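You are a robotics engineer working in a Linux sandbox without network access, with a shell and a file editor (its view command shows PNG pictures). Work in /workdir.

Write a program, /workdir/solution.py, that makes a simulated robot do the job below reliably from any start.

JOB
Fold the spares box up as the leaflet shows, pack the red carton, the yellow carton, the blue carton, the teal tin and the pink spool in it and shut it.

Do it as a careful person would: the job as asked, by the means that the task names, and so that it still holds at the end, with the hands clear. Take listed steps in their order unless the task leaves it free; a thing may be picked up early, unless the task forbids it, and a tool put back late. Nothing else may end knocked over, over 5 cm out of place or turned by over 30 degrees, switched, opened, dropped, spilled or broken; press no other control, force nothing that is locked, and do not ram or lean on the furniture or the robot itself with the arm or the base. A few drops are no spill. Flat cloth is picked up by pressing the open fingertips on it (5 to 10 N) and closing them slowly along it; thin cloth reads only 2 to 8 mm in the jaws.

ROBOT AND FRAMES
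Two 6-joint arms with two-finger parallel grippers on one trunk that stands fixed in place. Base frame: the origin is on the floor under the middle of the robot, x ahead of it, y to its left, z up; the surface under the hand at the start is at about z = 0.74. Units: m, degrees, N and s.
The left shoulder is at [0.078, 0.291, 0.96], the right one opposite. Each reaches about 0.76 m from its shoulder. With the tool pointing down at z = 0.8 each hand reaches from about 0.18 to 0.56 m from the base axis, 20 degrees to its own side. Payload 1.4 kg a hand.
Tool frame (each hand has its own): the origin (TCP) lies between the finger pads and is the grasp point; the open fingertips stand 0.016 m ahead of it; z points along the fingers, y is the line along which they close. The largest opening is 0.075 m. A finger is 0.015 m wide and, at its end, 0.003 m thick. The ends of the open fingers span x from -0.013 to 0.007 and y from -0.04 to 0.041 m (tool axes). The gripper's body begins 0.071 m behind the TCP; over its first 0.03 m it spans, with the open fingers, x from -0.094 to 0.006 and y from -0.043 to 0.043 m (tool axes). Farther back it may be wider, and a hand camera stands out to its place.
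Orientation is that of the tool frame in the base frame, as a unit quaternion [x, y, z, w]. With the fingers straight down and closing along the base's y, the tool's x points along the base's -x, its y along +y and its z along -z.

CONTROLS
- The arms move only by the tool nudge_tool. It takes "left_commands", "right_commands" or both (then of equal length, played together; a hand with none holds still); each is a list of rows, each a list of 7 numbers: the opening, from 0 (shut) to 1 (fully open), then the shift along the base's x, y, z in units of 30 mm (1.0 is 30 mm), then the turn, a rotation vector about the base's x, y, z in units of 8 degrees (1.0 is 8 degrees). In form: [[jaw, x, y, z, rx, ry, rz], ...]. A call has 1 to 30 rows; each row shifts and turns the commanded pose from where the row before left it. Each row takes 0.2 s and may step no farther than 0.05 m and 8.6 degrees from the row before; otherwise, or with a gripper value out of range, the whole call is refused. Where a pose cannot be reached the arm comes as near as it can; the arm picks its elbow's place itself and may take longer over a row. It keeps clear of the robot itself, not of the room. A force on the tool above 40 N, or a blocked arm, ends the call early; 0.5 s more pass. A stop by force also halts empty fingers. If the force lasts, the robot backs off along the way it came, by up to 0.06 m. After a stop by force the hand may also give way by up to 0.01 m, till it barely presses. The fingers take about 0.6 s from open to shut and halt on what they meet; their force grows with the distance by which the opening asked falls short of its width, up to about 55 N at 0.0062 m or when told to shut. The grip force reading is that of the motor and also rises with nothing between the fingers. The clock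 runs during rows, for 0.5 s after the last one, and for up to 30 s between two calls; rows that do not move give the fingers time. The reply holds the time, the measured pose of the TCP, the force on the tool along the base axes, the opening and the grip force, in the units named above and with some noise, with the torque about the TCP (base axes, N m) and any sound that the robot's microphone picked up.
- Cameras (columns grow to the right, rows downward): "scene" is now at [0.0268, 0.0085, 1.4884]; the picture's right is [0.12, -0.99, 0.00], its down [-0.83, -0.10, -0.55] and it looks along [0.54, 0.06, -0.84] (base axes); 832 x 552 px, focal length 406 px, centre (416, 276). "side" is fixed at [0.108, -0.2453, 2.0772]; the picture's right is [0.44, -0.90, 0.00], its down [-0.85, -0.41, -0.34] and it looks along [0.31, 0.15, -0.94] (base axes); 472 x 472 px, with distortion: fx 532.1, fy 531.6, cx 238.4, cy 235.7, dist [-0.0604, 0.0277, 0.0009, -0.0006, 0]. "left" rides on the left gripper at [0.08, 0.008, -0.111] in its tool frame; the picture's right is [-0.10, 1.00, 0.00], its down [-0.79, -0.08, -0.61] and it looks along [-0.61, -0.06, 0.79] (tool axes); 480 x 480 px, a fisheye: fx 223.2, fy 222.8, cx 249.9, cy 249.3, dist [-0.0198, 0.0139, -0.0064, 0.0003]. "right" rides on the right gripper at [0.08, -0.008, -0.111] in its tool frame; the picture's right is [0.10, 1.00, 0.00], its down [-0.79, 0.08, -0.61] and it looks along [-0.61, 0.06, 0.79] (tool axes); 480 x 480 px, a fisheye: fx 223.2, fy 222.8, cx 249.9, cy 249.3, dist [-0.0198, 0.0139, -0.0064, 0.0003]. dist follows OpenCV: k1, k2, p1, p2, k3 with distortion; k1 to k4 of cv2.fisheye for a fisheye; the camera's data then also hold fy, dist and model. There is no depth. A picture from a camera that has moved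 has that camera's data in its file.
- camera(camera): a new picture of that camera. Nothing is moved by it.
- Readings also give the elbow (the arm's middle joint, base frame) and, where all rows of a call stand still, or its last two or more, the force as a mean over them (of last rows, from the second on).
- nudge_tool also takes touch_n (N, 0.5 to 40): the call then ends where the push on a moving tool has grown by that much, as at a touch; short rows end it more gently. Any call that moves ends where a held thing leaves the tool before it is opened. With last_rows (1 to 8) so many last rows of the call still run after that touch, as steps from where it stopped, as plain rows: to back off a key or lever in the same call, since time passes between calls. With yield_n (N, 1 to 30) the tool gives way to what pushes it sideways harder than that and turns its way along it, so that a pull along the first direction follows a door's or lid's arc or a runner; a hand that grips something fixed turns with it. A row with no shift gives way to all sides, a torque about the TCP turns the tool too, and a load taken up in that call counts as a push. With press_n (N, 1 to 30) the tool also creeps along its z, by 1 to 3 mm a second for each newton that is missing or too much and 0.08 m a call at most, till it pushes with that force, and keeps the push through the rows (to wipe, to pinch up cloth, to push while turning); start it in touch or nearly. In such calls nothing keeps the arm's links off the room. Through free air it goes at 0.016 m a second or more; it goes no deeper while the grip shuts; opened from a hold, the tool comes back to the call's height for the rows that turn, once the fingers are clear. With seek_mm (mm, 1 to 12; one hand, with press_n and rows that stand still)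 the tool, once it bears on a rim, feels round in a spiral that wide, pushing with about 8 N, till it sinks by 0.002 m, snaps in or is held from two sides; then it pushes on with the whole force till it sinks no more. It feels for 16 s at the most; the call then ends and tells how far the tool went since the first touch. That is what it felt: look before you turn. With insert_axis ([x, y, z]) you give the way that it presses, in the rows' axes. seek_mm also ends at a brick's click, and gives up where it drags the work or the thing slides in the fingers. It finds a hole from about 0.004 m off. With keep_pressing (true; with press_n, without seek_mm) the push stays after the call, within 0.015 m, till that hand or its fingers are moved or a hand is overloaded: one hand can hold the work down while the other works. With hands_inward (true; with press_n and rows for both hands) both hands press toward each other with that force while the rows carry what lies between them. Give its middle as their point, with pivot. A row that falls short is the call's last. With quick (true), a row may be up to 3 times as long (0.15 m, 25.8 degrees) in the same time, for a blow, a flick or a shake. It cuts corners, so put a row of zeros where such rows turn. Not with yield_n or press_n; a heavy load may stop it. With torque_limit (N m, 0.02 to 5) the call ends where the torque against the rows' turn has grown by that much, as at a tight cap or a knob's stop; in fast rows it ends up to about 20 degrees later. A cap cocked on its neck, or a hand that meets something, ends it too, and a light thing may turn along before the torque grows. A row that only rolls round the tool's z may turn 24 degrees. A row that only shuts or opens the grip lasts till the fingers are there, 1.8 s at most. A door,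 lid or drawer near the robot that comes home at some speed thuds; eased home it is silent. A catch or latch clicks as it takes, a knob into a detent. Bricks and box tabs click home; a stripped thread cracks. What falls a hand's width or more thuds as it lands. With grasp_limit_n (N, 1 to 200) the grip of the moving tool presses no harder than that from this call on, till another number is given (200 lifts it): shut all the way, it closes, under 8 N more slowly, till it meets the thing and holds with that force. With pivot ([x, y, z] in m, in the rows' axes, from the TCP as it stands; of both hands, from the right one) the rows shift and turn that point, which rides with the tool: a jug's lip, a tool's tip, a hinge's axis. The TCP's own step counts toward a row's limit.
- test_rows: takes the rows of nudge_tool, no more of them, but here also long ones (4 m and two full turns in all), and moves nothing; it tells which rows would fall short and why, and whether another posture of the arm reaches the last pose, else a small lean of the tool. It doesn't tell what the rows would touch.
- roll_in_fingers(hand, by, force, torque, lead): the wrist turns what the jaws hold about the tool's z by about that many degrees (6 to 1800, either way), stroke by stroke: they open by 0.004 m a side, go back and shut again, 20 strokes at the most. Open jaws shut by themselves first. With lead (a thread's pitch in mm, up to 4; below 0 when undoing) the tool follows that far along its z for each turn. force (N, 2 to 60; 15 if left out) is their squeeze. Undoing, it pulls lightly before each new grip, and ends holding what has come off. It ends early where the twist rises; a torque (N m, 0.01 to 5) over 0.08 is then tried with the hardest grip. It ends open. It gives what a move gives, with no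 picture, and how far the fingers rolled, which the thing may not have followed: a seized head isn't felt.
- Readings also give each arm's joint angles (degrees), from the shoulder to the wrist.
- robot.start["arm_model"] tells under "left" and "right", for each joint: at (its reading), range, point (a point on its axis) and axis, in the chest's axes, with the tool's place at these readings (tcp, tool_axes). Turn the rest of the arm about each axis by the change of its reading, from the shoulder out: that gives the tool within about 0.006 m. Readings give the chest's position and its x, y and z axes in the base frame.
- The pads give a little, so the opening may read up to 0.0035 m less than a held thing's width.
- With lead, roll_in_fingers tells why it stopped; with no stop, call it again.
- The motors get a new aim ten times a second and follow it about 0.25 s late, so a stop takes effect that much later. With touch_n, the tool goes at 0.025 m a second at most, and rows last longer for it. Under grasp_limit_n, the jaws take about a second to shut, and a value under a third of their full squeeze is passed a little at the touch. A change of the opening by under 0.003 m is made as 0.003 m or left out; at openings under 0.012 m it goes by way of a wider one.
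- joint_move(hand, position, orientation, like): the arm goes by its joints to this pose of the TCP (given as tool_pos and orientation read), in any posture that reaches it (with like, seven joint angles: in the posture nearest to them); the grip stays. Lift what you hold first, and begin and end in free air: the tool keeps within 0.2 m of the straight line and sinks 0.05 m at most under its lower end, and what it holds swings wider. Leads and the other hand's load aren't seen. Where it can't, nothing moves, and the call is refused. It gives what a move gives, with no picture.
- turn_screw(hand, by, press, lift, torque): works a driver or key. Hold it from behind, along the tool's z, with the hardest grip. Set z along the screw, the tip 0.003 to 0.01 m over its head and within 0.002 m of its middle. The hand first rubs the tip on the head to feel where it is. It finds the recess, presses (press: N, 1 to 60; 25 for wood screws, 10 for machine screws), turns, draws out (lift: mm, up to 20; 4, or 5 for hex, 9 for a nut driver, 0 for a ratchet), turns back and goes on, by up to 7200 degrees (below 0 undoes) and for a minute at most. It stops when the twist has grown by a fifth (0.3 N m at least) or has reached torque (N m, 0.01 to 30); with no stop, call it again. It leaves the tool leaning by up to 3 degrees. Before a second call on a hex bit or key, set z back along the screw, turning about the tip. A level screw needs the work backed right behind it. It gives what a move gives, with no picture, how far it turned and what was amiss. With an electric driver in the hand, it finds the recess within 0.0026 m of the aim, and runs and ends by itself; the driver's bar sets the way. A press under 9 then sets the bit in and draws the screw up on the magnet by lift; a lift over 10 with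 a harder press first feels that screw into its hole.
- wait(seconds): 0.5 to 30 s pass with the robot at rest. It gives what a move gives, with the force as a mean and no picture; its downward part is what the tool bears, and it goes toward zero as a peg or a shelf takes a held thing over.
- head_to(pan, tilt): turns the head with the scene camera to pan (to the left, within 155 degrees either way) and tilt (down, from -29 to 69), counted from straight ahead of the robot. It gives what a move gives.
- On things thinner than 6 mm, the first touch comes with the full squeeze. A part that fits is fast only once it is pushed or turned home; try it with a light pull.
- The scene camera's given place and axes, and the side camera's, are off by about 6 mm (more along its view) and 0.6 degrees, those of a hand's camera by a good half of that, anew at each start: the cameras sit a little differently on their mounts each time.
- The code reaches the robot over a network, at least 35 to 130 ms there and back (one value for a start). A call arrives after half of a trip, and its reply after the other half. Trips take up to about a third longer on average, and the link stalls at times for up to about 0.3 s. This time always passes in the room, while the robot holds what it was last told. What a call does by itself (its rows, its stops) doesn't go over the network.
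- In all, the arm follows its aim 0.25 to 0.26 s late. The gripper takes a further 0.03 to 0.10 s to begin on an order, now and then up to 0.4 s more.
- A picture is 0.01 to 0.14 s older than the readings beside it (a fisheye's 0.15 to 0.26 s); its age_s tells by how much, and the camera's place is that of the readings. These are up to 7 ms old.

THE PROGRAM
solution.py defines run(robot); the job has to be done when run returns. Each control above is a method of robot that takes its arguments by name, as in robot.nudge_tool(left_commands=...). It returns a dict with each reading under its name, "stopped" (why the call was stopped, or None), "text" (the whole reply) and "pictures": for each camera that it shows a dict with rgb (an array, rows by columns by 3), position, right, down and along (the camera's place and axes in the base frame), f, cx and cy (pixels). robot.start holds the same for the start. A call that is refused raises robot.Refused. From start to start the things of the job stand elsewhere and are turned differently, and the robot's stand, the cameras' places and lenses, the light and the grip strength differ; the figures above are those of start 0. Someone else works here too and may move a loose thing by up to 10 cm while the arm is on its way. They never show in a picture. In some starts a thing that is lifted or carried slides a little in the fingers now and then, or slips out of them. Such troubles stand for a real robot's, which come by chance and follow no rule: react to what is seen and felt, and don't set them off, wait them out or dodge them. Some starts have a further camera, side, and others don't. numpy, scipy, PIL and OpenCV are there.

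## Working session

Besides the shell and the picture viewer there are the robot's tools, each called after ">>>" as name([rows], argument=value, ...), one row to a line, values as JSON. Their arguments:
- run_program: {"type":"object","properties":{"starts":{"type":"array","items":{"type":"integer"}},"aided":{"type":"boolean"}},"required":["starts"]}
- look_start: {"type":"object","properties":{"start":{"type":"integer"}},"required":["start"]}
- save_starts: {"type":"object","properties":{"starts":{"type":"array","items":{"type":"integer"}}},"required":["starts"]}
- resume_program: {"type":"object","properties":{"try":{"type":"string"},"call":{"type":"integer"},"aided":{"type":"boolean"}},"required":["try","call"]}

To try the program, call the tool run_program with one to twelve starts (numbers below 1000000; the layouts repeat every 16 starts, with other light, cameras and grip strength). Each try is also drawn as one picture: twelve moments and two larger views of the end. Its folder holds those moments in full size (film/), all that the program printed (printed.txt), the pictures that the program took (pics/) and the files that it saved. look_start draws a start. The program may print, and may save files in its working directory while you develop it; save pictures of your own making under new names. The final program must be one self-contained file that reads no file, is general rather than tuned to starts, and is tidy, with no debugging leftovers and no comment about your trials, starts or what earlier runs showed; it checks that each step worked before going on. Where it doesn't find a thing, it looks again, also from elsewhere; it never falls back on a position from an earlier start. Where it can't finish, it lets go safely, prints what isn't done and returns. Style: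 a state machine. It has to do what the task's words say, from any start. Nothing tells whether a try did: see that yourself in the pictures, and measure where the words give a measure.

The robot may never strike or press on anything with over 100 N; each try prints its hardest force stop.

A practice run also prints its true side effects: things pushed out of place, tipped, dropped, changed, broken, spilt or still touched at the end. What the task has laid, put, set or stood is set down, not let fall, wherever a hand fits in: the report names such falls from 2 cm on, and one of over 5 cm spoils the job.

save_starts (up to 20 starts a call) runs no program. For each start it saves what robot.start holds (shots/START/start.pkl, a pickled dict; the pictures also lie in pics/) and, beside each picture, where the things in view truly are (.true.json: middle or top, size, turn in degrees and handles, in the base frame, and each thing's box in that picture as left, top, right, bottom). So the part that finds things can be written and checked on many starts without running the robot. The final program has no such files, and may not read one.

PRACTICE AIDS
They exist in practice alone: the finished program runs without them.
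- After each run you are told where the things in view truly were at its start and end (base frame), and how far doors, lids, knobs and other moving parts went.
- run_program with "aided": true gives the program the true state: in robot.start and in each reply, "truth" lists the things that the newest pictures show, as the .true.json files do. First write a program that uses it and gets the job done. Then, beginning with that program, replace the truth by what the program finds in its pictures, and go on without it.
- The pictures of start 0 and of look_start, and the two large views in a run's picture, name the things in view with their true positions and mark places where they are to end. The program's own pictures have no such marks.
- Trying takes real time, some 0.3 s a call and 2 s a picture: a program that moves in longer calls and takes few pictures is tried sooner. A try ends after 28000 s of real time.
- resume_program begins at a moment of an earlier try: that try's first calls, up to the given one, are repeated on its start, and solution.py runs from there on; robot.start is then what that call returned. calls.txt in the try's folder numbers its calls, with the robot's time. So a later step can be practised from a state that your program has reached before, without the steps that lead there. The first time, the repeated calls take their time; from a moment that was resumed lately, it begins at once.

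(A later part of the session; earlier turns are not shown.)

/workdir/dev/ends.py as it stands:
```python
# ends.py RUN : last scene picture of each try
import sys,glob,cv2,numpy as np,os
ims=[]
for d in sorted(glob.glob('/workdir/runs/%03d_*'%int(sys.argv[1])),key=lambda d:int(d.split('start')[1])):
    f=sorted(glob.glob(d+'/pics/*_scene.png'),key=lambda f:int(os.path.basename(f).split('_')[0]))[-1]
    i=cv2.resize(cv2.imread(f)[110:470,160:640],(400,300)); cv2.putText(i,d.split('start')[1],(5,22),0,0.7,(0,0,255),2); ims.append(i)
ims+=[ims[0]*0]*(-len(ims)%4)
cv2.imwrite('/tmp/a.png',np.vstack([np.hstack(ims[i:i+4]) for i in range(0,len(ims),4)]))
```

>>> run_program(starts=[48,49,51,53,54,55,58,59,60,61,62,63], aided=true)

```text
start 48: the program ran to its end; ended at 1831 s after 741 calls; force stops 0; side effects: none; picture: runs/101_start48/film.png
truly, at the start (base frame, m): spares box middle [0.514, -0.141, 0.741], turned 178.0 degrees; red carton middle [0.42, 0.11, 0.751], turned -93.0 degrees; spares box inside top [0.514, -0.143, 0.743], turned 178.0 degrees; yellow carton middle [0.506, 0.13, 0.751], turned -91.0 degrees; blue carton middle [0.632, 0.176, 0.751], turned -105.0 degrees; teal tin middle [0.469, 0.219, 0.751], turned -86.0 degrees; pink spool middle [0.538, 0.212, 0.748], turned -97.0 degrees; spares box right front ear middle [0.393, -0.019, 0.741], turned to -0.0 degrees (shut 90.0, open 0.0); spares box right side middle [0.388, -0.136, 0.741], turned to 0.0 degrees (shut 90.0, open 0.0); spares box right back ear middle [0.384, -0.252, 0.741], turned to 0.0 degrees (shut 90.0, open 0.0); spares box front wall middle [0.519, -0.025, 0.741], turned to -0.0 degrees (shut 90.0, open 0.0); spares box wall top middle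 [0.52, 0.003, 0.741], turned to -0.0 degrees (shut 90.0, open 0.0); spares box inner wall middle [0.521, 0.031, 0.741], turned to 0.0 degrees (shut 90.0, open 0.0); spares box back wall middle [0.51, -0.257, 0.741], turned to -0.0 degrees (shut 90.0, open 0.0); spares box right lid wing middle [0.39, -0.367, 0.741], turned to 0.0 degrees (shut 90.0, open 0.0); spares box left front ear middle [0.645, -0.028, 0.741], turned to -0.0 degrees (shut 90.0, open 0.0)
truly, at the end (base frame, m): spares box middle [0.41, -0.112, 0.741], turned -178.0 degrees; red carton middle [0.408, -0.076, 0.754], turned -87.0 degrees; spares box inside top [0.41, -0.113, 0.743], turned -178.0 degrees; yellow carton middle [0.351, -0.08, 0.754], turned -87.0 degrees; blue carton middle [0.47, -0.08, 0.754], turned -88.0 degrees; teal tin middle [0.371, -0.154, 0.754], turned -122.0 degrees; pink spool middle [0.447, -0.15, 0.751], turned -132.0 degrees; spares box right back ear middle [0.34, -0.203, 0.766], turned to 89.5 degrees (shut 90.0, open 0.0)
truly, parts that move: spares box right front ear turns from 90 (shut) to 0 (open) degrees: -0 at the start, -77.7 to 157.3 on the way, 89.6 at the end; spares box right side turns from 90 (shut) to 0 (open) degrees: 0 at the start, 0 to 160.7 on the way, 90.2 at the end; spares box right back ear turns from 90 (shut) to 0 (open) degrees: 0 at the start, -70.3 to 160.2 on the way, 89.5 at the end; spares box front wall turns from 90 (shut) to 0 (open) degrees: -0 at the start, -2 to 90.5 on the way, 89.4 at the end; spares box wall top turns from 90 (shut) to 0 (open) degrees: -0 at the start, -0.3 to 97.2 on the way, 86.7 at the end; spares box inner wall turns from 90 (shut) to 0 (open) degrees: 0 at the start, 0 to 108.4 on the way,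 92.5 at the end; spares box back wall turns from 90 (shut) to 0 (open) degrees: -0 at the start, -0.8 to 90.5 on the way, 89.1 at the end; spares box right lid wing turns from 90 (shut) to 0 (open) degrees: 0 at the start, 0 to 157 on the way, 90.4 at the end
The box is folded, packed and shut.

start 49: the program ran to its end; ended at 1660 s after 692 calls; force stops 0; side effects: none; picture: runs/101_start49/film.png
truly, at the start (base frame, m): spares box middle [0.468, -0.151, 0.741], turned -179.0 degrees; red carton middle [0.32, 0.16, 0.751], turned -66.0 degrees; spares box inside top [0.468, -0.153, 0.743], turned -179.0 degrees; yellow carton middle [0.444, 0.179, 0.751], turned -77.0 degrees; blue carton middle [0.558, 0.137, 0.751], turned -65.0 degrees; teal tin middle [0.356, 0.261, 0.751], turned -65.0 degrees; pink spool middle [0.491, 0.278, 0.748], turned -62.0 degrees; spares box right front ear middle [0.339, -0.036, 0.741], turned to -0.0 degrees (shut 90.0, open 0.0); spares box right side middle [0.341, -0.154, 0.741], turned to 0.0 degrees (shut 90.0, open 0.0); spares box front wall middle [0.465, -0.035, 0.741], turned to -0.0 degrees (shut 90.0, open 0.0); spares box wall top middle [0.465, -0.007, 0.741], turned to -0.0 degrees (shut 90.0, open 0.0); spares box inner wall middle [0.464, 0.021, 0.741], turned to 0.0 degrees (shut 90.0, open 0.0); spares box right back ear middle [0.344, -0.269, 0.741], turned to 0.0 degrees (shut 90.0, open 0.0); spares box back wall middle [0.47, -0.267, 0.741], turned to -0.0 degrees (shut 90.0, open 0.0); spares box left front ear middle [0.591, -0.031, 0.741], turned to -0.0 degrees (shut 90.0, open 0.0); spares box left side middle [0.594, -0.148, 0.741], turned to 0.0 degrees (shut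 90.0, open 0.0)
truly, at the end (base frame, m): spares box middle [0.362, -0.116, 0.741], turned -167.0 degrees; red carton middle [0.355, -0.08, 0.754], turned -78.0 degrees; spares box inside top [0.362, -0.117, 0.743], turned -167.0 degrees; yellow carton middle [0.299, -0.097, 0.754], turned -75.0 degrees; blue carton middle [0.415, -0.068, 0.754], turned -76.0 degrees; teal tin middle [0.33, -0.165, 0.754], turned -98.0 degrees; pink spool middle [0.407, -0.145, 0.751], turned -103.0 degrees; spares box right back ear middle [0.31, -0.219, 0.766], turned to 89.6 degrees (shut 90.0, open 0.0); spares box back wall middle [0.383, -0.205, 0.766], turned to 89.5 degrees (shut 90.0, open 0.0)
truly, parts that move: spares box right front ear turns from 90 (shut) to 0 (open) degrees: -0 at the start, -78.9 to 157.6 on the way, 89.6 at the end; spares box right side turns from 90 (shut) to 0 (open) degrees: 0 at the start, 0 to 161.8 on the way, 89.5 at the end; spares box front wall turns from 90 (shut) to 0 (open) degrees: -0 at the start, -1.4 to 90.7 on the way, 89.4 at the end; spares box wall top turns from 90 (shut) to 0 (open) degrees: -0 at the start, -0.2 to 98 on the way, 89.2 at the end; spares box inner wall turns from 90 (shut) to 0 (open) degrees: 0 at the start, 0 to 110 on the way, 90 at the end; spares box right back ear turns from 90 (shut) to 0 (open) degrees: 0 at the start, -78.9 to 157.8 on the way, 89.6 at the end; spares box back wall turns from 90 (shut) to 0 (open) degrees: -0 at the start, -1.1 to 90.5 on the way, 89.5 at the end; spares box left front ear turns from 90 (shut) to 0 (open) degrees: -0 at the start, -49.7 to 160.4 on the way, 89.6 at the end
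The box is folded, packed and shut.

start 51: the program ran to its end; ended at 1842 s after 788 calls; force stops 0; side effects: none; picture: runs/101_start51/film.png
truly, at the start (base frame, m): spares box middle [0.398, -0.147, 0.741], turned 167.0 degrees; red carton middle [0.271, 0.109, 0.751], turned -90.0 degrees; spares box inside top [0.398, -0.149, 0.743], turned 167.0 degrees; yellow carton middle [0.364, 0.141, 0.751], turned -80.0 degrees; blue carton middle [0.513, 0.09, 0.751], turned -108.0 degrees; teal tin middle [0.359, 0.225, 0.751], turned -117.0 degrees; pink spool middle [0.44, 0.189, 0.748], turned -122.0 degrees; spares box right side middle [0.275, -0.118, 0.741], turned to 0.0 degrees (shut 90.0, open 0.0); spares box right front ear middle [0.303, -0.004, 0.741], turned to -0.0 degrees (shut 90.0, open 0.0); spares box front wall middle [0.425, -0.034, 0.741], turned to -0.0 degrees (shut 90.0, open 0.0); spares box right back ear middle [0.249, -0.231, 0.741], turned to 0.0 degrees (shut 90.0, open 0.0); spares box wall top middle [0.432, -0.007, 0.741], turned to -0.0 degrees (shut 90.0, open 0.0); spares box back wall middle [0.371, -0.26, 0.741], turned to -0.0 degrees (shut 90.0, open 0.0); spares box inner wall middle [0.438, 0.019, 0.741], turned to 0.0 degrees (shut 90.0, open 0.0); spares box left side middle [0.521, -0.177, 0.741], turned to 0.0 degrees (shut 90.0, open 0.0); spares box left front ear middle [0.548, -0.062, 0.741], turned to -0.0 degrees (shut 90.0, open 0.0)
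truly, at the end (base frame, m): spares box middle [0.377, -0.082, 0.741], turned -169.0 degrees; spares box inside top [0.377, -0.084, 0.743], turned -169.0 degrees; yellow carton middle [0.312, -0.061, 0.754], turned -77.0 degrees; blue carton middle [0.428, -0.037, 0.754], turned -79.0 degrees; pink spool middle [0.419, -0.114, 0.751], turned -161.0 degrees; spares box right back ear middle [0.321, -0.184, 0.766], turned to 89.6 degrees (shut 90.0, open 0.0)
truly, parts that move: spares box right side turns from 90 (shut) to 0 (open) degrees: 0 at the start, 0 to 161.4 on the way, 89.4 at the end; spares box right front ear turns from 90 (shut) to 0 (open) degrees: -0 at the start, -78.9 to 158.6 on the way, 89.6 at the end; spares box front wall turns from 90 (shut) to 0 (open) degrees: -0 at the start, -1.3 to 90.6 on the way, 89.4 at the end; spares box right back ear turns from 90 (shut) to 0 (open) degrees: 0 at the start, -78.9 to 159.5 on the way, 89.6 at the end; spares box wall top turns from 90 (shut) to 0 (open) degrees: -0 at the start, -0.3 to 97.3 on the way, 89 at the end; spares box back wall turns from 90 (shut) to 0 (open) degrees: -0 at the start, -0.9 to 90.5 on the way, 89.7 at the end; spares box inner wall turns from 90 (shut) to 0 (open) degrees: 0 at the start, 0 to 99.6 on the way, 90.2 at the end; spares box left side turns from 90 (shut) to 0 (open) degrees: 0 at the start, 0 to 154.8 on the way, 89.4 at the end
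Trouble while packing the spares: the red carton isn't where it was seen
Trouble while packing the spares: the yellow carton doesn't go down into its place
The box is folded, packed and shut.

start 53: the program ran to its end; ended at 1907 s after 787 calls; force stops 0; side effects: none; picture: runs/101_start53/film.png
truly, at the start (base frame, m): spares box middle [0.452, -0.274, 0.741], turned 175.0 degrees; red carton middle [0.325, 0.064, 0.751], turned -63.0 degrees; spares box inside top [0.452, -0.276, 0.743], turned 175.0 degrees; yellow carton middle [0.418, 0.035, 0.751], turned -88.0 degrees; blue carton middle [0.536, 0.047, 0.751], turned -92.0 degrees; teal tin middle [0.414, 0.126, 0.751], turned -110.0 degrees; pink spool middle [0.499, 0.175, 0.748], turned -85.0 degrees; spares box right front ear middle [0.337, -0.146, 0.741], turned to -0.0 degrees (shut 90.0, open 0.0); spares box right side middle [0.326, -0.263, 0.741], turned to 0.0 degrees (shut 90.0, open 0.0); spares box front wall middle [0.462, -0.158, 0.741], turned to -0.0 degrees (shut 90.0, open 0.0); spares box wall top middle [0.465, -0.131, 0.741], turned to -0.0 degrees (shut 90.0, open 0.0); spares box inner wall middle [0.467, -0.103, 0.741], turned to -0.0 degrees (shut 90.0, open 0.0); spares box right back ear middle [0.316, -0.379, 0.741], turned to 0.0 degrees (shut 90.0, open 0.0); spares box back wall middle [0.442, -0.39, 0.741], turned to -0.0 degrees (shut 90.0, open 0.0); spares box left front ear middle [0.588, -0.168, 0.741], turned to -0.0 degrees (shut 90.0, open 0.0); spares box left side middle [0.578, -0.285, 0.741], turned to 0.0 degrees (shut 90.0, open 0.0)
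truly, at the end (base frame, m): spares box middle [0.351, -0.107, 0.741], turned -163.0 degrees; red carton middle [0.344, -0.074, 0.754], turned -72.0 degrees; spares box inside top [0.351, -0.108, 0.743], turned -163.0 degrees; yellow carton middle [0.286, -0.092, 0.754], turned -71.0 degrees; blue carton middle [0.4, -0.059, 0.754], turned 108.0 degrees; teal tin middle [0.323, -0.16, 0.754], turned -144.0 degrees; pink spool middle [0.399, -0.138, 0.751], turned -104.0 degrees; spares box right back ear middle [0.306, -0.213, 0.766], turned to 89.5 degrees (shut 90.0, open 0.0); spares box back wall middle [0.378, -0.194, 0.766], turned to 89.3 degrees (shut 90.0, open 0.0)
truly, parts that move: spares box right front ear turns from 90 (shut) to 0 (open) degrees: -0 at the start, -78.9 to 155.3 on the way, 89.6 at the end; spares box right side turns from 90 (shut) to 0 (open) degrees: 0 at the start, 0 to 161.2 on the way, 89.5 at the end; spares box front wall turns from 90 (shut) to 0 (open) degrees: -0 at the start, -2.8 to 90.6 on the way, 89.4 at the end; spares box wall top turns from 90 (shut) to 0 (open) degrees: -0 at the start, -0.3 to 98.2 on the way, 86.9 at the end; spares box inner wall turns from 90 (shut) to 0 (open) degrees: -0 at the start, -0 to 110.4 on the way, 92.2 at the end; spares box right back ear turns from 90 (shut) to 0 (open) degrees: 0 at the start, -78.9 to 160.5 on the way, 89.5 at the end; spares box back wall turns from 90 (shut) to 0 (open) degrees: -0 at the start, -0.5 to 90.5 on the way, 89.3 at the end; spares box left front ear turns from 90 (shut) to 0 (open) degrees: -0 at the start, -52.6 to 158.5 on the way, 89.6 at the end
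The box is folded, packed and shut.

start 54: the program ran to its end; ended at 1694 s after 702 calls; force stops 0; side effects: none; picture: runs/101_start54/film.png
truly, at the start (base frame, m): spares box middle [0.451, -0.1, 0.741], turned 170.0 degrees; red carton middle [0.325, 0.161, 0.751], turned -89.0 degrees; spares box inside top [0.45, -0.102, 0.743], turned 170.0 degrees; yellow carton middle [0.414, 0.178, 0.751], turned -103.0 degrees; blue carton middle [0.528, 0.202, 0.751], turned -96.0 degrees; teal tin middle [0.364, 0.268, 0.751], turned -99.0 degrees; pink spool middle [0.458, 0.275, 0.748], turned -93.0 degrees; spares box right side middle [0.326, -0.078, 0.741], turned to 0.0 degrees (shut 90.0, open 0.0); spares box right back ear middle [0.306, -0.192, 0.741], turned to 0.0 degrees (shut 90.0, open 0.0); spares box right front ear middle [0.347, 0.037, 0.741], turned to -0.0 degrees (shut 90.0, open 0.0); spares box back wall middle [0.43, -0.215, 0.741], turned to -0.0 degrees (shut 90.0, open 0.0); spares box front wall middle [0.471, 0.014, 0.741], turned to -0.0 degrees (shut 90.0, open 0.0); spares box wall top middle [0.476, 0.042, 0.741], turned to -0.0 degrees (shut 90.0, open 0.0); spares box right lid wing middle [0.296, -0.307, 0.741], turned to 0.0 degrees (shut 90.0, open 0.0); spares box inner wall middle [0.481, 0.069, 0.741], turned to 0.0 degrees (shut 90.0, open 0.0); spares box lid middle [0.411, -0.324, 0.741], turned to 0.0 degrees (shut 90.0, open 0.0)
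truly, at the end (base frame, m): spares box middle [0.359, -0.105, 0.741], turned -167.0 degrees; red carton middle [0.359, -0.075, 0.754], turned -80.0 degrees; spares box inside top [0.36, -0.106, 0.743], turned -167.0 degrees; yellow carton middle [0.297, -0.089, 0.754], turned 103.0 degrees; blue carton middle [0.411, -0.061, 0.754], turned -77.0 degrees; teal tin middle [0.328, -0.154, 0.754], turned -166.0 degrees; pink spool middle [0.405, -0.137, 0.751], turned -134.0 degrees; spares box right back ear middle [0.307, -0.208, 0.766], turned to 89.5 degrees (shut 90.0, open 0.0)
truly, parts that move: spares box right side turns from 90 (shut) to 0 (open) degrees: 0 at the start, 0 to 161.1 on the way, 89.5 at the end; spares box right back ear turns from 90 (shut) to 0 (open) degrees: 0 at the start, -78.8 to 160.4 on the way, 89.5 at the end; spares box right front ear turns from 90 (shut) to 0 (open) degrees: -0 at the start, -78.8 to 156.5 on the way, 89.6 at the end; spares box back wall turns from 90 (shut) to 0 (open) degrees: -0 at the start, -0.7 to 90.5 on the way, 88.9 at the end; spares box front wall turns from 90 (shut) to 0 (open) degrees: -0 at the start, -1.8 to 90.8 on the way, 89.4 at the end; spares box wall top turns from 90 (shut) to 0 (open) degrees: -0 at the start, -0.4 to 96.7 on the way, 87.1 at the end; spares box right lid wing turns from 90 (shut) to 0 (open) degrees: 0 at the start, -0.2 to 158.6 on the way, 90.2 at the end; spares box inner wall turns from 90 (shut) to 0 (open) degrees: 0 at the start, 0 to 110.1 on the way, 92.1 at the end
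The box is folded, packed and shut.

start 55: the program ran to its end; ended at 1864 s after 769 calls; force stops 0; side effects: none; picture: runs/101_start55/film.png
truly, at the start (base frame, m): spares box middle [0.334, -0.202, 0.741], turned 167.0 degrees; red carton middle [0.244, 0.022, 0.751], turned -124.0 degrees; spares box inside top [0.333, -0.204, 0.743], turned 167.0 degrees; yellow carton middle [0.354, 0.028, 0.751], turned -74.0 degrees; blue carton middle [0.465, 0.059, 0.751], turned -90.0 degrees; teal tin middle [0.328, 0.123, 0.751], turned -79.0 degrees; pink spool middle [0.402, 0.114, 0.748], turned -90.0 degrees; spares box inner wall middle [0.372, -0.035, 0.741], turned to -0.0 degrees (shut 90.0, open 0.0); spares box front wall middle [0.359, -0.089, 0.741], turned to -0.0 degrees (shut 90.0, open 0.0); spares box wall top middle [0.366, -0.062, 0.741], turned to -0.0 degrees (shut 90.0, open 0.0); spares box right side middle [0.211, -0.175, 0.741], turned to 0.0 degrees (shut 90.0, open 0.0); spares box right front ear middle [0.237, -0.06, 0.741], turned to -0.0 degrees (shut 90.0, open 0.0); spares box back wall middle [0.308, -0.316, 0.741], turned to -0.0 degrees (shut 90.0, open 0.0); spares box left front ear middle [0.483, -0.116, 0.741], turned to -0.0 degrees (shut 90.0, open 0.0); spares box left side middle [0.457, -0.23, 0.741], turned to 0.0 degrees (shut 90.0, open 0.0); spares box right back ear middle [0.185, -0.287, 0.741], turned to 0.0 degrees (shut 90.0, open 0.0)
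truly, at the end (base frame, m): spares box middle [0.394, -0.104, 0.741], turned 173.0 degrees; red carton middle [0.404, -0.075, 0.754], turned -96.0 degrees; spares box inside top [0.393, -0.105, 0.743], turned 173.0 degrees; yellow carton middle [0.34, -0.064, 0.754], turned -97.0 degrees; blue carton middle [0.458, -0.077, 0.754], turned -96.0 degrees; teal tin middle [0.348, -0.142, 0.754], turned -137.0 degrees; pink spool middle [0.428, -0.149, 0.751], turned -111.0 degrees; spares box right back ear middle [0.31, -0.183, 0.766], turned to 89.6 degrees (shut 90.0, open 0.0); spares box back wall middle [0.383, -0.195, 0.766], turned to 89.7 degrees (shut 90.0, open 0.0)
truly, parts that move: spares box inner wall turns from 90 (shut) to 0 (open) degrees: -0 at the start, -0 to 108.9 on the way, 93.3 at the end; spares box front wall turns from 90 (shut) to 0 (open) degrees: -0 at the start, -1.6 to 90.7 on the way, 89.4 at the end; spares box wall top turns from 90 (shut) to 0 (open) degrees: -0 at the start, -0.3 to 98 on the way, 85.8 at the end; spares box right side turns from 90 (shut) to 0 (open) degrees: 0 at the start, 0 to 161 on the way, 90.6 at the end; spares box right front ear turns from 90 (shut) to 0 (open) degrees: -0 at the start, -78.1 to 154.4 on the way, 89.6 at the end; spares box back wall turns from 90 (shut) to 0 (open) degrees: -0 at the start, -0.5 to 90.5 on the way, 89.7 at the end; spares box left front ear turns from 90 (shut) to 0 (open) degrees: -0 at the start, -76.3 to 159.4 on the way, 89.6 at the end; spares box left side turns from 90 (shut) to 0 (open) degrees: 0 at the start, 0 to 160.6 on the way, 89.1 at the end
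The box is folded, packed and shut.

start 58: the program ran to its end; ended at 1787 s after 773 calls; force stops 0; side effects: none; picture: runs/101_start58/film.png
truly, at the start (base frame, m): spares box middle [0.389, -0.111, 0.741], turned 166.0 degrees; red carton middle [0.27, 0.18, 0.751], turned -78.0 degrees; spares box inside top [0.389, -0.113, 0.743], turned 166.0 degrees; yellow carton middle [0.358, 0.161, 0.751], turned -92.0 degrees; blue carton middle [0.455, 0.184, 0.751], turned -76.0 degrees; teal tin middle [0.292, 0.279, 0.751], turned -118.0 degrees; pink spool middle [0.375, 0.255, 0.748], turned -81.0 degrees; spares box right side middle [0.267, -0.08, 0.741], turned to 0.0 degrees (shut 90.0, open 0.0); spares box right front ear middle [0.296, 0.034, 0.741], turned to -0.0 degrees (shut 90.0, open 0.0); spares box right back ear middle [0.239, -0.193, 0.741], turned to 0.0 degrees (shut 90.0, open 0.0); spares box front wall middle [0.418, 0.001, 0.741], turned to -0.0 degrees (shut 90.0, open 0.0); spares box wall top middle [0.425, 0.028, 0.741], turned to -0.0 degrees (shut 90.0, open 0.0); spares box back wall middle [0.361, -0.224, 0.741], turned to -0.0 degrees (shut 90.0, open 0.0); spares box inner wall middle [0.431, 0.055, 0.741], turned to 0.0 degrees (shut 90.0, open 0.0); spares box right lid wing middle [0.22, -0.306, 0.741], turned to 0.0 degrees (shut 90.0, open 0.0); spares box left side middle [0.511, -0.142, 0.741], turned to 0.0 degrees (shut 90.0, open 0.0)
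truly, at the end (base frame, m): spares box middle [0.352, -0.111, 0.741], turned -167.0 degrees; red carton middle [0.348, -0.08, 0.754], turned -77.0 degrees; spares box inside top [0.352, -0.113, 0.743], turned -167.0 degrees; yellow carton middle [0.289, -0.093, 0.754], turned -76.0 degrees; blue carton middle [0.404, -0.066, 0.754], turned -76.0 degrees; pink spool middle [0.397, -0.144, 0.751], turned -128.0 degrees; spares box right back ear middle [0.299, -0.214, 0.766], turned to 89.6 degrees (shut 90.0, open 0.0); spares box back wall middle [0.372, -0.2, 0.766], turned to 89.8 degrees (shut 90.0, open 0.0)
truly, parts that move: spares box right side turns from 90 (shut) to 0 (open) degrees: 0 at the start, 0 to 159 on the way, 89.4 at the end; spares box right front ear turns from 90 (shut) to 0 (open) degrees: -0 at the start, -63.2 to 155.4 on the way, 89.6 at the end; spares box right back ear turns from 90 (shut) to 0 (open) degrees: 0 at the start, -72.2 to 159 on the way, 89.6 at the end; spares box front wall turns from 90 (shut) to 0 (open) degrees: -0 at the start, -3.4 to 90.9 on the way, 89.4 at the end; spares box wall top turns from 90 (shut) to 0 (open) degrees: -0 at the start, -0.4 to 98.2 on the way, 87 at the end; spares box back wall turns from 90 (shut) to 0 (open) degrees: -0 at the start, -1.1 to 90.5 on the way, 89.8 at the end; spares box inner wall turns from 90 (shut) to 0 (open) degrees: 0 at the start, 0 to 111 on the way, 92.1 at the end; spares box right lid wing turns from 90 (shut) to 0 (open) degrees: 0 at the start, -0.2 to 158.6 on the way, 90.6 at the end
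Trouble while packing the spares: the blue carton isn't where it was seen
The box is folded, packed and shut.

start 59: the program ran to its end; ended at 1701 s after 714 calls; force stops 0; side effects: none; picture: runs/101_start59/film.png
truly, at the start (base frame, m): spares box middle [0.439, -0.161, 0.741], turned -179.0 degrees; red carton middle [0.283, 0.11, 0.751], turned -91.0 degrees; spares box inside top [0.439, -0.163, 0.743], turned -179.0 degrees; yellow carton middle [0.372, 0.09, 0.751], turned -105.0 degrees; blue carton middle [0.527, 0.086, 0.751], turned -97.0 degrees; teal tin middle [0.365, 0.164, 0.751], turned -97.0 degrees; pink spool middle [0.477, 0.172, 0.748], turned -100.0 degrees; spares box right side middle [0.313, -0.163, 0.741], turned to 0.0 degrees (shut 90.0, open 0.0); spares box right front ear middle [0.311, -0.046, 0.741], turned to -0.0 degrees (shut 90.0, open 0.0); spares box front wall middle [0.437, -0.045, 0.741], turned to -0.0 degrees (shut 90.0, open 0.0); spares box wall top middle [0.437, -0.017, 0.741], turned to -0.0 degrees (shut 90.0, open 0.0); spares box inner wall middle [0.436, 0.011, 0.741], turned to 0.0 degrees (shut 90.0, open 0.0); spares box right back ear middle [0.316, -0.279, 0.741], turned to 0.0 degrees (shut 90.0, open 0.0); spares box back wall middle [0.442, -0.277, 0.741], turned to -0.0 degrees (shut 90.0, open 0.0); spares box left side middle [0.566, -0.159, 0.741], turned to 0.0 degrees (shut 90.0, open 0.0); spares box left front ear middle [0.563, -0.041, 0.741], turned to -0.0 degrees (shut 90.0, open 0.0)
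truly, at the end (base frame, m): spares box middle [0.356, -0.109, 0.741], turned -171.0 degrees; red carton middle [0.354, -0.075, 0.754], turned -83.0 degrees; spares box inside top [0.356, -0.111, 0.743], turned -171.0 degrees; yellow carton middle [0.293, -0.085, 0.754], turned 99.0 degrees; blue carton middle [0.412, -0.069, 0.754], turned 99.0 degrees; teal tin middle [0.322, -0.156, 0.754], turned -146.0 degrees; pink spool middle [0.399, -0.145, 0.751], turned -131.0 degrees; spares box right back ear middle [0.296, -0.208, 0.766], turned to 89.5 degrees (shut 90.0, open 0.0); spares box back wall middle [0.37, -0.2, 0.766], turned to 89.4 degrees (shut 90.0, open 0.0)
truly, parts that move: spares box right side turns from 90 (shut) to 0 (open) degrees: 0 at the start, 0 to 161.2 on the way, 89.5 at the end; spares box right front ear turns from 90 (shut) to 0 (open) degrees: -0 at the start, -78.9 to 158.2 on the way, 89.6 at the end; spares box front wall turns from 90 (shut) to 0 (open) degrees: -0 at the start, -1.4 to 90.6 on the way, 89.4 at the end; spares box wall top turns from 90 (shut) to 0 (open) degrees: -0 at the start, -0.3 to 97 on the way, 86 at the end; spares box inner wall turns from 90 (shut) to 0 (open) degrees: 0 at the start, 0 to 110.9 on the way, 93.2 at the end; spares box right back ear turns from 90 (shut) to 0 (open) degrees: 0 at the start, -78.9 to 161.8 on the way, 89.5 at the end; spares box back wall turns from 90 (shut) to 0 (open) degrees: -0 at the start, -1 to 90.5 on the way, 89.4 at the end; spares box left side turns from 90 (shut) to 0 (open) degrees: 0 at the start, 0 to 152.9 on the way, 89.9 at the end
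Trouble while packing the spares: the red carton isn't where it was seen
The box is folded, packed and shut.

start 60: the program ran to its end; ended at 1695 s after 717 calls; force stops 0; side effects: none; picture: runs/101_start60/film.png
truly, at the start (base frame, m): spares box middle [0.499, -0.279, 0.741], turned 164.0 degrees; red carton middle [0.364, -0.008, 0.751], turned -109.0 degrees; spares box inside top [0.499, -0.28, 0.743], turned 164.0 degrees; yellow carton middle [0.509, 0.046, 0.751], turned -110.0 degrees; blue carton middle [0.609, -0.011, 0.751], turned -81.0 degrees; teal tin middle [0.421, 0.096, 0.751], turned -119.0 degrees; pink spool middle [0.546, 0.124, 0.748], turned -99.0 degrees; spares box right side middle [0.378, -0.245, 0.741], turned to 0.0 degrees (shut 90.0, open 0.0); spares box right front ear middle [0.409, -0.131, 0.741], turned to -0.0 degrees (shut 90.0, open 0.0); spares box right back ear middle [0.347, -0.356, 0.741], turned to 0.0 degrees (shut 90.0, open 0.0); spares box front wall middle [0.53, -0.167, 0.741], turned to -0.0 degrees (shut 90.0, open 0.0); spares box wall top middle [0.538, -0.14, 0.741], turned to -0.0 degrees (shut 90.0, open 0.0); spares box inner wall middle [0.545, -0.113, 0.741], turned to 0.0 degrees (shut 90.0, open 0.0); spares box back wall middle [0.468, -0.391, 0.741], turned to -0.0 degrees (shut 90.0, open 0.0); spares box right lid wing middle [0.325, -0.469, 0.741], turned to 0.0 degrees (shut 90.0, open 0.0); spares box lid middle [0.438, -0.497, 0.741], turned to 0.0 degrees (shut 90.0, open 0.0)
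truly, at the end (base frame, m): spares box middle [0.348, -0.156, 0.741], turned 177.0 degrees; red carton middle [0.351, -0.125, 0.754], turned -93.0 degrees; yellow carton middle [0.292, -0.123, 0.754], turned 87.0 degrees; blue carton middle [0.408, -0.125, 0.754], turned -97.0 degrees; teal tin middle [0.305, -0.191, 0.754], turned -144.0 degrees; pink spool middle [0.381, -0.195, 0.751], turned -127.0 degrees; spares box right back ear middle [0.27, -0.24, 0.766], turned to 89.6 degrees (shut 90.0, open 0.0); spares box back wall middle [0.343, -0.247, 0.766], turned to 89.7 degrees (shut 90.0, open 0.0); spares box left back ear middle [0.418, -0.248, 0.766], turned to 89.6 degrees (shut 90.0, open 0.0)
truly, parts that move: spares box right side turns from 90 (shut) to 0 (open) degrees: 0 at the start, 0 to 161.5 on the way, 90 at the end; spares box right front ear turns from 90 (shut) to 0 (open) degrees: -0 at the start, -78.9 to 158.3 on the way, 89.6 at the end; spares box right back ear turns from 90 (shut) to 0 (open) degrees: 0 at the start, -78.9 to 161.4 on the way, 89.6 at the end; spares box front wall turns from 90 (shut) to 0 (open) degrees: -0 at the start, -1.9 to 90.6 on the way, 89.4 at the end; spares box wall top turns from 90 (shut) to 0 (open) degrees: -0 at the start, -0.1 to 97.3 on the way, 88.8 at the end; spares box inner wall turns from 90 (shut) to 0 (open) degrees: 0 at the start, 0 to 108.6 on the way, 90.4 at the end; spares box back wall turns from 90 (shut) to 0 (open) degrees: -0 at the start, -0.6 to 90.5 on the way, 89.7 at the end; spares box right lid wing turns from 90 (shut) to 0 (open) degrees: 0 at the start, 0 to 157.8 on the way, 90.5 at the end
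Trouble while packing the spares: the teal tin isn't where it was seen
The box is folded, packed and shut.

start 61: the program ran to its end; ended at 1705 s after 698 calls; force stops 0; side effects: none; picture: runs/101_start61/film.png
truly, at the start (base frame, m): spares box middle [0.452, -0.198, 0.741], turned 168.0 degrees; red carton middle [0.317, 0.13, 0.751], turned -77.0 degrees; spares box inside top [0.451, -0.2, 0.743], turned 168.0 degrees; yellow carton middle [0.456, 0.123, 0.751], turned -89.0 degrees; blue carton middle [0.563, 0.09, 0.751], turned -109.0 degrees; teal tin middle [0.412, 0.198, 0.751], turned -73.0 degrees; pink spool middle [0.49, 0.212, 0.748], turned -100.0 degrees; spares box right side middle [0.328, -0.172, 0.741], turned to 0.0 degrees (shut 90.0, open 0.0); spares box right front ear middle [0.353, -0.057, 0.741], turned to -0.0 degrees (shut 90.0, open 0.0); spares box front wall middle [0.476, -0.085, 0.741], turned to -0.0 degrees (shut 90.0, open 0.0); spares box right back ear middle [0.304, -0.285, 0.741], turned to 0.0 degrees (shut 90.0, open 0.0); spares box wall top middle [0.482, -0.057, 0.741], turned to -0.0 degrees (shut 90.0, open 0.0); spares box inner wall middle [0.487, -0.03, 0.741], turned to 0.0 degrees (shut 90.0, open 0.0); spares box back wall middle [0.428, -0.312, 0.741], turned to -0.0 degrees (shut 90.0, open 0.0); spares box right lid wing middle [0.29, -0.4, 0.741], turned to 0.0 degrees (shut 90.0, open 0.0); spares box left side middle [0.575, -0.225, 0.741], turned to 0.0 degrees (shut 90.0, open 0.0)
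truly, at the end (base frame, m): spares box middle [0.351, -0.135, 0.741], turned -169.0 degrees; red carton middle [0.345, -0.099, 0.754], turned -78.0 degrees; spares box inside top [0.351, -0.136, 0.743], turned -169.0 degrees; yellow carton middle [0.289, -0.11, 0.754], turned -77.0 degrees; blue carton middle [0.406, -0.091, 0.754], turned 101.0 degrees; teal tin middle [0.319, -0.18, 0.754], turned -101.0 degrees; pink spool middle [0.394, -0.164, 0.751], turned -131.0 degrees; spares box right back ear middle [0.295, -0.236, 0.766], turned to 89.5 degrees (shut 90.0, open 0.0); spares box back wall middle [0.369, -0.226, 0.766], turned to 87.6 degrees (shut 90.0, open 0.0)
truly, parts that move: spares box right side turns from 90 (shut) to 0 (open) degrees: 0 at the start, 0 to 161.6 on the way, 90.2 at the end; spares box right front ear turns from 90 (shut) to 0 (open) degrees: -0 at the start, -78.9 to 154 on the way, 89.6 at the end; spares box front wall turns from 90 (shut) to 0 (open) degrees: -0 at the start, -2.5 to 90.6 on the way, 89.4 at the end; spares box right back ear turns from 90 (shut) to 0 (open) degrees: 0 at the start, -78.9 to 160.8 on the way, 89.5 at the end; spares box wall top turns from 90 (shut) to 0 (open) degrees: -0 at the start, -0.3 to 97.6 on the way, 88.4 at the end; spares box inner wall turns from 90 (shut) to 0 (open) degrees: 0 at the start, 0 to 108.5 on the way, 90.8 at the end; spares box back wall turns from 90 (shut) to 0 (open) degrees: -0 at the start, -0.5 to 90.5 on the way, 87.6 at the end; spares box right lid wing turns from 90 (shut) to 0 (open) degrees: 0 at the start, -0.3 to 158.8 on the way, 90.3 at the end
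The box is folded, packed and shut.

start 62: the program ran to its end; ended at 1900 s after 800 calls; force stops 0; side effects: none; picture: runs/101_start62/film.png
truly, at the start (base frame, m): spares box middle [0.348, -0.234, 0.741], turned 179.0 degrees; red carton middle [0.229, 0.063, 0.751], turned -99.0 degrees; spares box inside top [0.348, -0.235, 0.743], turned 179.0 degrees; yellow carton middle [0.339, 0.069, 0.751], turned -97.0 degrees; blue carton middle [0.427, 0.086, 0.751], turned -105.0 degrees; teal tin middle [0.272, 0.161, 0.751], turned -117.0 degrees; pink spool middle [0.36, 0.175, 0.748], turned -87.0 degrees; spares box right front ear middle [0.225, -0.113, 0.741], turned to -0.0 degrees (shut 90.0, open 0.0); spares box front wall middle [0.351, -0.118, 0.741], turned to -0.0 degrees (shut 90.0, open 0.0); spares box wall top middle [0.352, -0.09, 0.741], turned to -0.0 degrees (shut 90.0, open 0.0); spares box inner wall middle [0.353, -0.062, 0.741], turned to 0.0 degrees (shut 90.0, open 0.0); spares box right side middle [0.222, -0.231, 0.741], turned to 0.0 degrees (shut 90.0, open 0.0); spares box left front ear middle [0.477, -0.12, 0.741], turned to -0.0 degrees (shut 90.0, open 0.0); spares box right back ear middle [0.219, -0.346, 0.741], turned to 0.0 degrees (shut 90.0, open 0.0); spares box left side middle [0.474, -0.237, 0.741], turned to 0.0 degrees (shut 90.0, open 0.0); spares box back wall middle [0.345, -0.35, 0.741], turned to -0.0 degrees (shut 90.0, open 0.0)
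truly, at the end (base frame, m): spares box middle [0.378, -0.085, 0.741], turned -175.0 degrees; red carton middle [0.378, -0.052, 0.754], turned -86.0 degrees; yellow carton middle [0.315, -0.056, 0.754], turned -84.0 degrees; blue carton middle [0.433, -0.045, 0.754], turned -85.0 degrees; teal tin middle [0.341, -0.13, 0.754], turned -103.0 degrees; pink spool middle [0.415, -0.122, 0.751], turned -119.0 degrees; spares box right back ear middle [0.312, -0.18, 0.766], turned to 89.6 degrees (shut 90.0, open 0.0)
truly, parts that move: spares box right front ear turns from 90 (shut) to 0 (open) degrees: -0 at the start, -78.9 to 156.5 on the way, 89.6 at the end; spares box front wall turns from 90 (shut) to 0 (open) degrees: -0 at the start, -2.3 to 90.6 on the way, 89.4 at the end; spares box wall top turns from 90 (shut) to 0 (open) degrees: -0 at the start, -0.3 to 96.9 on the way, 87 at the end; spares box inner wall turns from 90 (shut) to 0 (open) degrees: 0 at the start, 0 to 110.1 on the way, 92.1 at the end; spares box right side turns from 90 (shut) to 0 (open) degrees: 0 at the start, 0 to 161.2 on the way, 89.4 at the end; spares box left front ear turns from 90 (shut) to 0 (open) degrees: -0 at the start, -76.3 to 160.8 on the way, 89.6 at the end; spares box right back ear turns from 90 (shut) to 0 (open) degrees: 0 at the start, -78.9 to 158.3 on the way, 89.6 at the end; spares box left side turns from 90 (shut) to 0 (open) degrees: 0 at the start, 0 to 160.6 on the way, 89.2 at the end
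Trouble while packing the spares: the red carton isn't where it was seen
Trouble while packing the spares: stopped in row 4 (left hand): the held thing left the tool; the commanded pose is now the measured one
Trouble while packing the spares: the red carton isn't where it was seen
The box is folded, packed and shut.

start 63: the program ran to its end; ended at 1900 s after 784 calls; force stops 0; side effects: none; picture: runs/101_start63/film.png
truly, at the start (base frame, m): spares box middle [0.413, -0.247, 0.741], turned 170.0 degrees; red carton middle [0.325, 0.074, 0.751], turned -84.0 degrees; spares box inside top [0.413, -0.248, 0.743], turned 170.0 degrees; yellow carton middle [0.417, 0.09, 0.751], turned -68.0 degrees; blue carton middle [0.488, 0.055, 0.751], turned -92.0 degrees; teal tin middle [0.322, 0.175, 0.751], turned -80.0 degrees; pink spool middle [0.418, 0.175, 0.748], turned -83.0 degrees; spares box right front ear middle [0.31, -0.109, 0.741], turned to -0.0 degrees (shut 90.0, open 0.0); spares box right side middle [0.289, -0.224, 0.741], turned to 0.0 degrees (shut 90.0, open 0.0); spares box front wall middle [0.434, -0.132, 0.741], turned to -0.0 degrees (shut 90.0, open 0.0); spares box wall top middle [0.439, -0.105, 0.741], turned to -0.0 degrees (shut 90.0, open 0.0); spares box inner wall middle [0.444, -0.078, 0.741], turned to 0.0 degrees (shut 90.0, open 0.0); spares box right back ear middle [0.268, -0.338, 0.741], turned to 0.0 degrees (shut 90.0, open 0.0); spares box back wall middle [0.392, -0.361, 0.741], turned to -0.0 degrees (shut 90.0, open 0.0); spares box left front ear middle [0.558, -0.154, 0.741], turned to -0.0 degrees (shut 90.0, open 0.0); spares box left side middle [0.537, -0.269, 0.741], turned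 to 0.0 degrees (shut 90.0, open 0.0)
truly, at the end (base frame, m): spares box middle [0.43, -0.113, 0.741], turned 165.0 degrees; red carton middle [0.439, -0.081, 0.754], turned -103.0 degrees; yellow carton middle [0.385, -0.065, 0.754], turned -104.0 degrees; blue carton middle [0.5, -0.1, 0.754], turned -103.0 degrees; teal tin middle [0.379, -0.139, 0.754], turned -139.0 degrees; pink spool middle [0.455, -0.162, 0.751], turned -115.0 degrees; spares box right back ear middle [0.335, -0.178, 0.766], turned to 89.5 degrees (shut 90.0, open 0.0)
truly, parts that move: spares box right front ear turns from 90 (shut) to 0 (open) degrees: -0 at the start, -78.9 to 156.5 on the way, 89.6 at the end; spares box right side turns from 90 (shut) to 0 (open) degrees: 0 at the start, 0 to 161.5 on the way, 89.5 at the end; spares box front wall turns from 90 (shut) to 0 (open) degrees: -0 at the start, -2.9 to 90.5 on the way, 89.4 at the end; spares box wall top turns from 90 (shut) to 0 (open) degrees: -0 at the start, -0.4 to 97.9 on the way, 87.8 at the end; spares box inner wall turns from 90 (shut) to 0 (open) degrees: 0 at the start, 0 to 110.1 on the way, 91.4 at the end; spares box right back ear turns from 90 (shut) to 0 (open) degrees: 0 at the start, -78.9 to 161.3 on the way, 89.5 at the end; spares box back wall turns from 90 (shut) to 0 (open) degrees: -0 at the start, -0.4 to 90.5 on the way, 88.5 at the end; spares box left front ear turns from 90 (shut) to 0 (open) degrees: -0 at the start, -74.5 to 159 on the way, 89.6 at the end
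The box is folded, packed and shut.
```

```bash
cd /workdir && ./sm 101 2>&1 | cut -c1-220 | head -70; grep -h END runs/101_*/log.txt | cut -c1-260; python3 dev/ends.py 101
```

```text
48:  Sn7 Sn91 Sf-0 ~ ~ Sf89 BEf90,Sf88 ~ BEn90,Sn87 ~ FEf85,Sf88 FEn17,Sn89 FEn84,Sn88 IW8(14) ~ FW34,IW16 ~ !386click FW89,WT73(82),IW103(97) FW89,WT90,IW91 ~ BW31,L7 ~ Wf65,BW38,L8 ~ Wf90,BW36,L7 ~ Wn90,BW37,L5 ~ Fl74,
49:  Sn12 Sn91 Sf1 ~ Sf87 BEf87,Sf86 ~ BEn88,Sn88 ~ FEf85,Sf86 ~ FEn84,Sn88 IW11 FW37,IW14 FW90,WT78,IW102 !362click FW89,WT85(90),IW95(89) ~ BW30,L9 ~ Wf88,BW37,L6 ~ Wn57,BW38,L6 ~ Wn90,BW39,L4 Fl75,BW24,L7 ~R Y ~B T P 
51:  Sn9 Sn79(88) Sn94 Sf10 Sf91 BEf89,Sf88 BEn18,Sn89 BEn88,Sn87 ~ FEf25,Sf90 FEf85,Sf88 ~ FEn81,Sn89 FEn85,Sn89 IW11 FW33,IW17 FW89,WT77(82),IW104(97) FW89,WT83(90),IW97(89) ~ BW31,L8 ~ Wf88,BW36,L7 ~ Wn56,BW36,L8 ~ Wn
53:  Sn5 Sn57 ~ Sn90 Sf4 Sf12 Sf87 ~ BEf89,Sf87 ~ BEn89,Sn88 ~ FEf85,Sf86 ~ FEn80,Sn87 FEn84,Sn87 IW9(14) FW37,IW18 ~ !445click FW90,WT74(80),IW104 FW90,WT87,IW94 ~ BW29,L10 ~ Wf88,BW36,L7 ~ Wn58,BW37,L7 ~ Wn92,BW37,L7 F
54:  Sn8 Sn89 Sf-1 ~ Sf87 BEf89,Sf85 ~ BEn87,Sn88 ~ FEf85,Sf85 ~ FEn88,Sn87 IW13 FW37,IW17 ~ FW90,WT78,IW103 !373click FW89,WT83(89),IW96(90) ~ BW30,L10 ~ Wf90,BW38,L7 ~ Wn53,BW37,L8 ~ Wn91,BW38,L6 Fl73,BW22,L9 ~R Y ~B T
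55:  Sf8 Sf90 Sn1 ~ Sn89 ~ BEf84,Sf86 ~ BEn90,Sn86 ~ FEf25,Sf90 FEf88,Sf88 ~ FEn84,Sn88 IW8(14) FW35,IW15 ~ !401click FW89,WT74(80),IW101 FW90,WT85(90),IW94(89) ~ BW29,L8 Wf62,BW29,L11 {bend f26} R Y ~B T P ~ Wf91,BW30,L
58:  Sf7 Sf86 Sn1 ~ ~ Sn47 Sn90 BEf90,Sf87 ~ BEn88,Sn88 ~ FEf84,Sf87 FEn24,Sn89 FEn85,Sn89 IW10 ~ FW36,IW12 ~ FW90,WT78,IW102 !432click FW90,WT87,IW93 ~ BW31,L7 ~ Wf92,BW34,L9 ~ Wn57,BW34,L9 ~ Wn92,BW35,L9 Fl73,BW23,L10 
59:  Sn7 Sn89 Sf-0 ~ Sf89 BEf88,Sf87 ~ BEn90,Sn87 ~ FEf85,Sf87 ~ FEn85,Sn89 IW11 FW37,IW13 ~ FW87,WT73(78),IW103 !374click FW90,WT88,IW92 ~ BW31,L8 ~ Wf91,BW35,L7 ~ Wn58,BW36,L7 ~ Wn90,BW36,L5 Fl75,BW21,L9 ~R <<the red c
60:  Sn9 ~ Sn93 Sf0 ~ Sf90 BEf89,Sf89 ~ BEn90,Sn90 ~ FEf83,Sf88 ~ FEn84,Sn90 IW9 FW40,IW12 ~ !372click FW89,WT74(80),IW106(100) FW90,WT88,IW91 ~ BW28,L12(7) ~ Wf91,BW37,L8 ~ Wn64(58),BW36,L9 ~ Wn91,BW37,L6 Fl79,BW25,L9 ~
61:  Sn6 Sn96 Sf0 ~ Sf89 BEf89,Sf87 ~ BEn90,Sn88 ~ FEf85,Sf86 ~ FEn82,Sn88 IW8(14) FW37,IW15 !346click FW88,WT76(81),IW102 FW90,WT87,IW93 ~ BW30,L9 ~ Wf92,BW36,L9 ~ Wn57,BW36,L9 ~ Wn93,BW37,L6 Fl74,BW23,L9 ~R Y ~B T P BW
62:  Sf8 Sf88 Sn1 ~ ~ Sn88 ~ BEf87,Sf87 ~ BEn88,Sn87 ~ FEf27,Sf90 FEf86,Sf88 ~ FEn81,Sn87 IW10 FW35,IW15 FW88,WT79,IW103 !410click FW90,WT90,IW92 BW34,L4 ~ Wf66,BW35,L7 ~ Wf88,BW35,L5 ~ Wn58,BW36,L6 ~ Wn89,BW37,L1 Fl74,B
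63:  Sn7 Sn93 Sf4 Sf5 Sf5 Sf8 Sf90 ~ BEf90,Sf89 BEn21,Sn88 BEn95(86),Sn88 FEf22,Sf90 FEf85,Sf88 ~ FEn80,Sn87 FEn85,Sn87 IW9 FW37,IW14 ~ FW88,WT80,IW103 !462click FW90,WT84(90),IW102(89) ~ BW31,L7 Wf58(65),BW36,L7 ~ Wf90,
# END 741 t=1829 cpu 256 SHUT Wn=90 Fl=87 L=93 BEn=90 IW=92 WT=87 FW=89 FEf=90 Sf=89 FEn=90 Sn=90 BW=89 BEf=90 Wf=91 box=[410 -112 2]
# END 692 t=1659 cpu 220 SHUT Wn=90 Fl=87 L=93 BEn=90 IW=90 WT=89 FW=89 FEf=90 Sf=89 FEn=90 Sn=90 BW=90 BEf=90 Wf=90 box=[362 -116 13]
# END 788 t=1838 cpu 210 SHUT Fl=88 Wn=90 L=92 Wf=89 BEn=90 BW=90 BEf=90 WT=89 FEf=90 IW=90 FW=89 Sf=89 FEn=90 Sn=89 box=[377 -82 11]
# END 787 t=1905 cpu 252 SHUT Wn=91 BEn=90 Fl=87 L=93 BW=89 Sn=90 Wf=90 BEf=90 FEn=90 FW=89 WT=87 IW=92 FEf=90 Sf=90 box=[351 -107 17]
# END 702 t=1693 cpu 219 SHUT Fl=87 Wn=90 L=93 Wf=90 BEn=90 WT=87 FEf=90 IW=92 FW=89 Sf=89 FEn=90 Sn=90 BEf=90 BW=89 box=[359 -105 13]
# END 769 t=1862 cpu 313 SHUT Fl=88 L=92 Wn=91 Wf=92 BW=90 BEn=90 BEf=90 Sn=91 WT=86 IW=93 FW=89 FEf=90 Sf=89 FEn=90 box=[394 -104 -7]
# END 773 t=1786 cpu 221 SHUT Fl=88 L=92 Wn=91 Wf=90 BW=90 BEn=90 BEf=90 IW=92 WT=87 FW=89 FEf=90 FEn=90 Sf=89 Sn=89 box=[352 -111 13]
# END 714 t=1700 cpu 226 SHUT Wn=91 Fl=87 L=93 BEn=90 BW=89 Wf=90 WT=86 IW=93 FW=89 FEf=90 Sf=90 FEn=90 Sn=90 BEf=90 box=[356 -109 9]
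# END 717 t=1694 cpu 227 SHUT Wn=90 Fl=88 L=92 BEn=90 BW=90 Wf=90 Sn=90 BEf=90 FEn=90 FW=89 WT=89 IW=90 FEf=90 Sf=89 box=[348 -156 -3]
# END 698 t=1704 cpu 205 SHUT Fl=85 Wn=90 L=95 BEn=90 Wf=90 BW=88 BEf=90 Sn=90 IW=91 WT=88 FEf=90 FW=89 Sf=90 FEn=90 box=[351 -135 11]
# END 800 t=1896 cpu 256 SHUT Wn=90 Fl=88 L=92 BEn=90 BW=90 Wf=90 BEf=90 Sn=89 IW=92 WT=87 FEf=90 FW=89 Sf=89 FEn=90 box=[378 -85 5]
# END 784 t=1898 cpu 235 SHUT Wn=90 Fl=86 L=94 BEn=90 BW=89 Wf=90 BEf=90 Sn=90 IW=91 WT=88 FW=89 FEf=90 Sf=90 FEn=90 box=[430 -113 -15]
```

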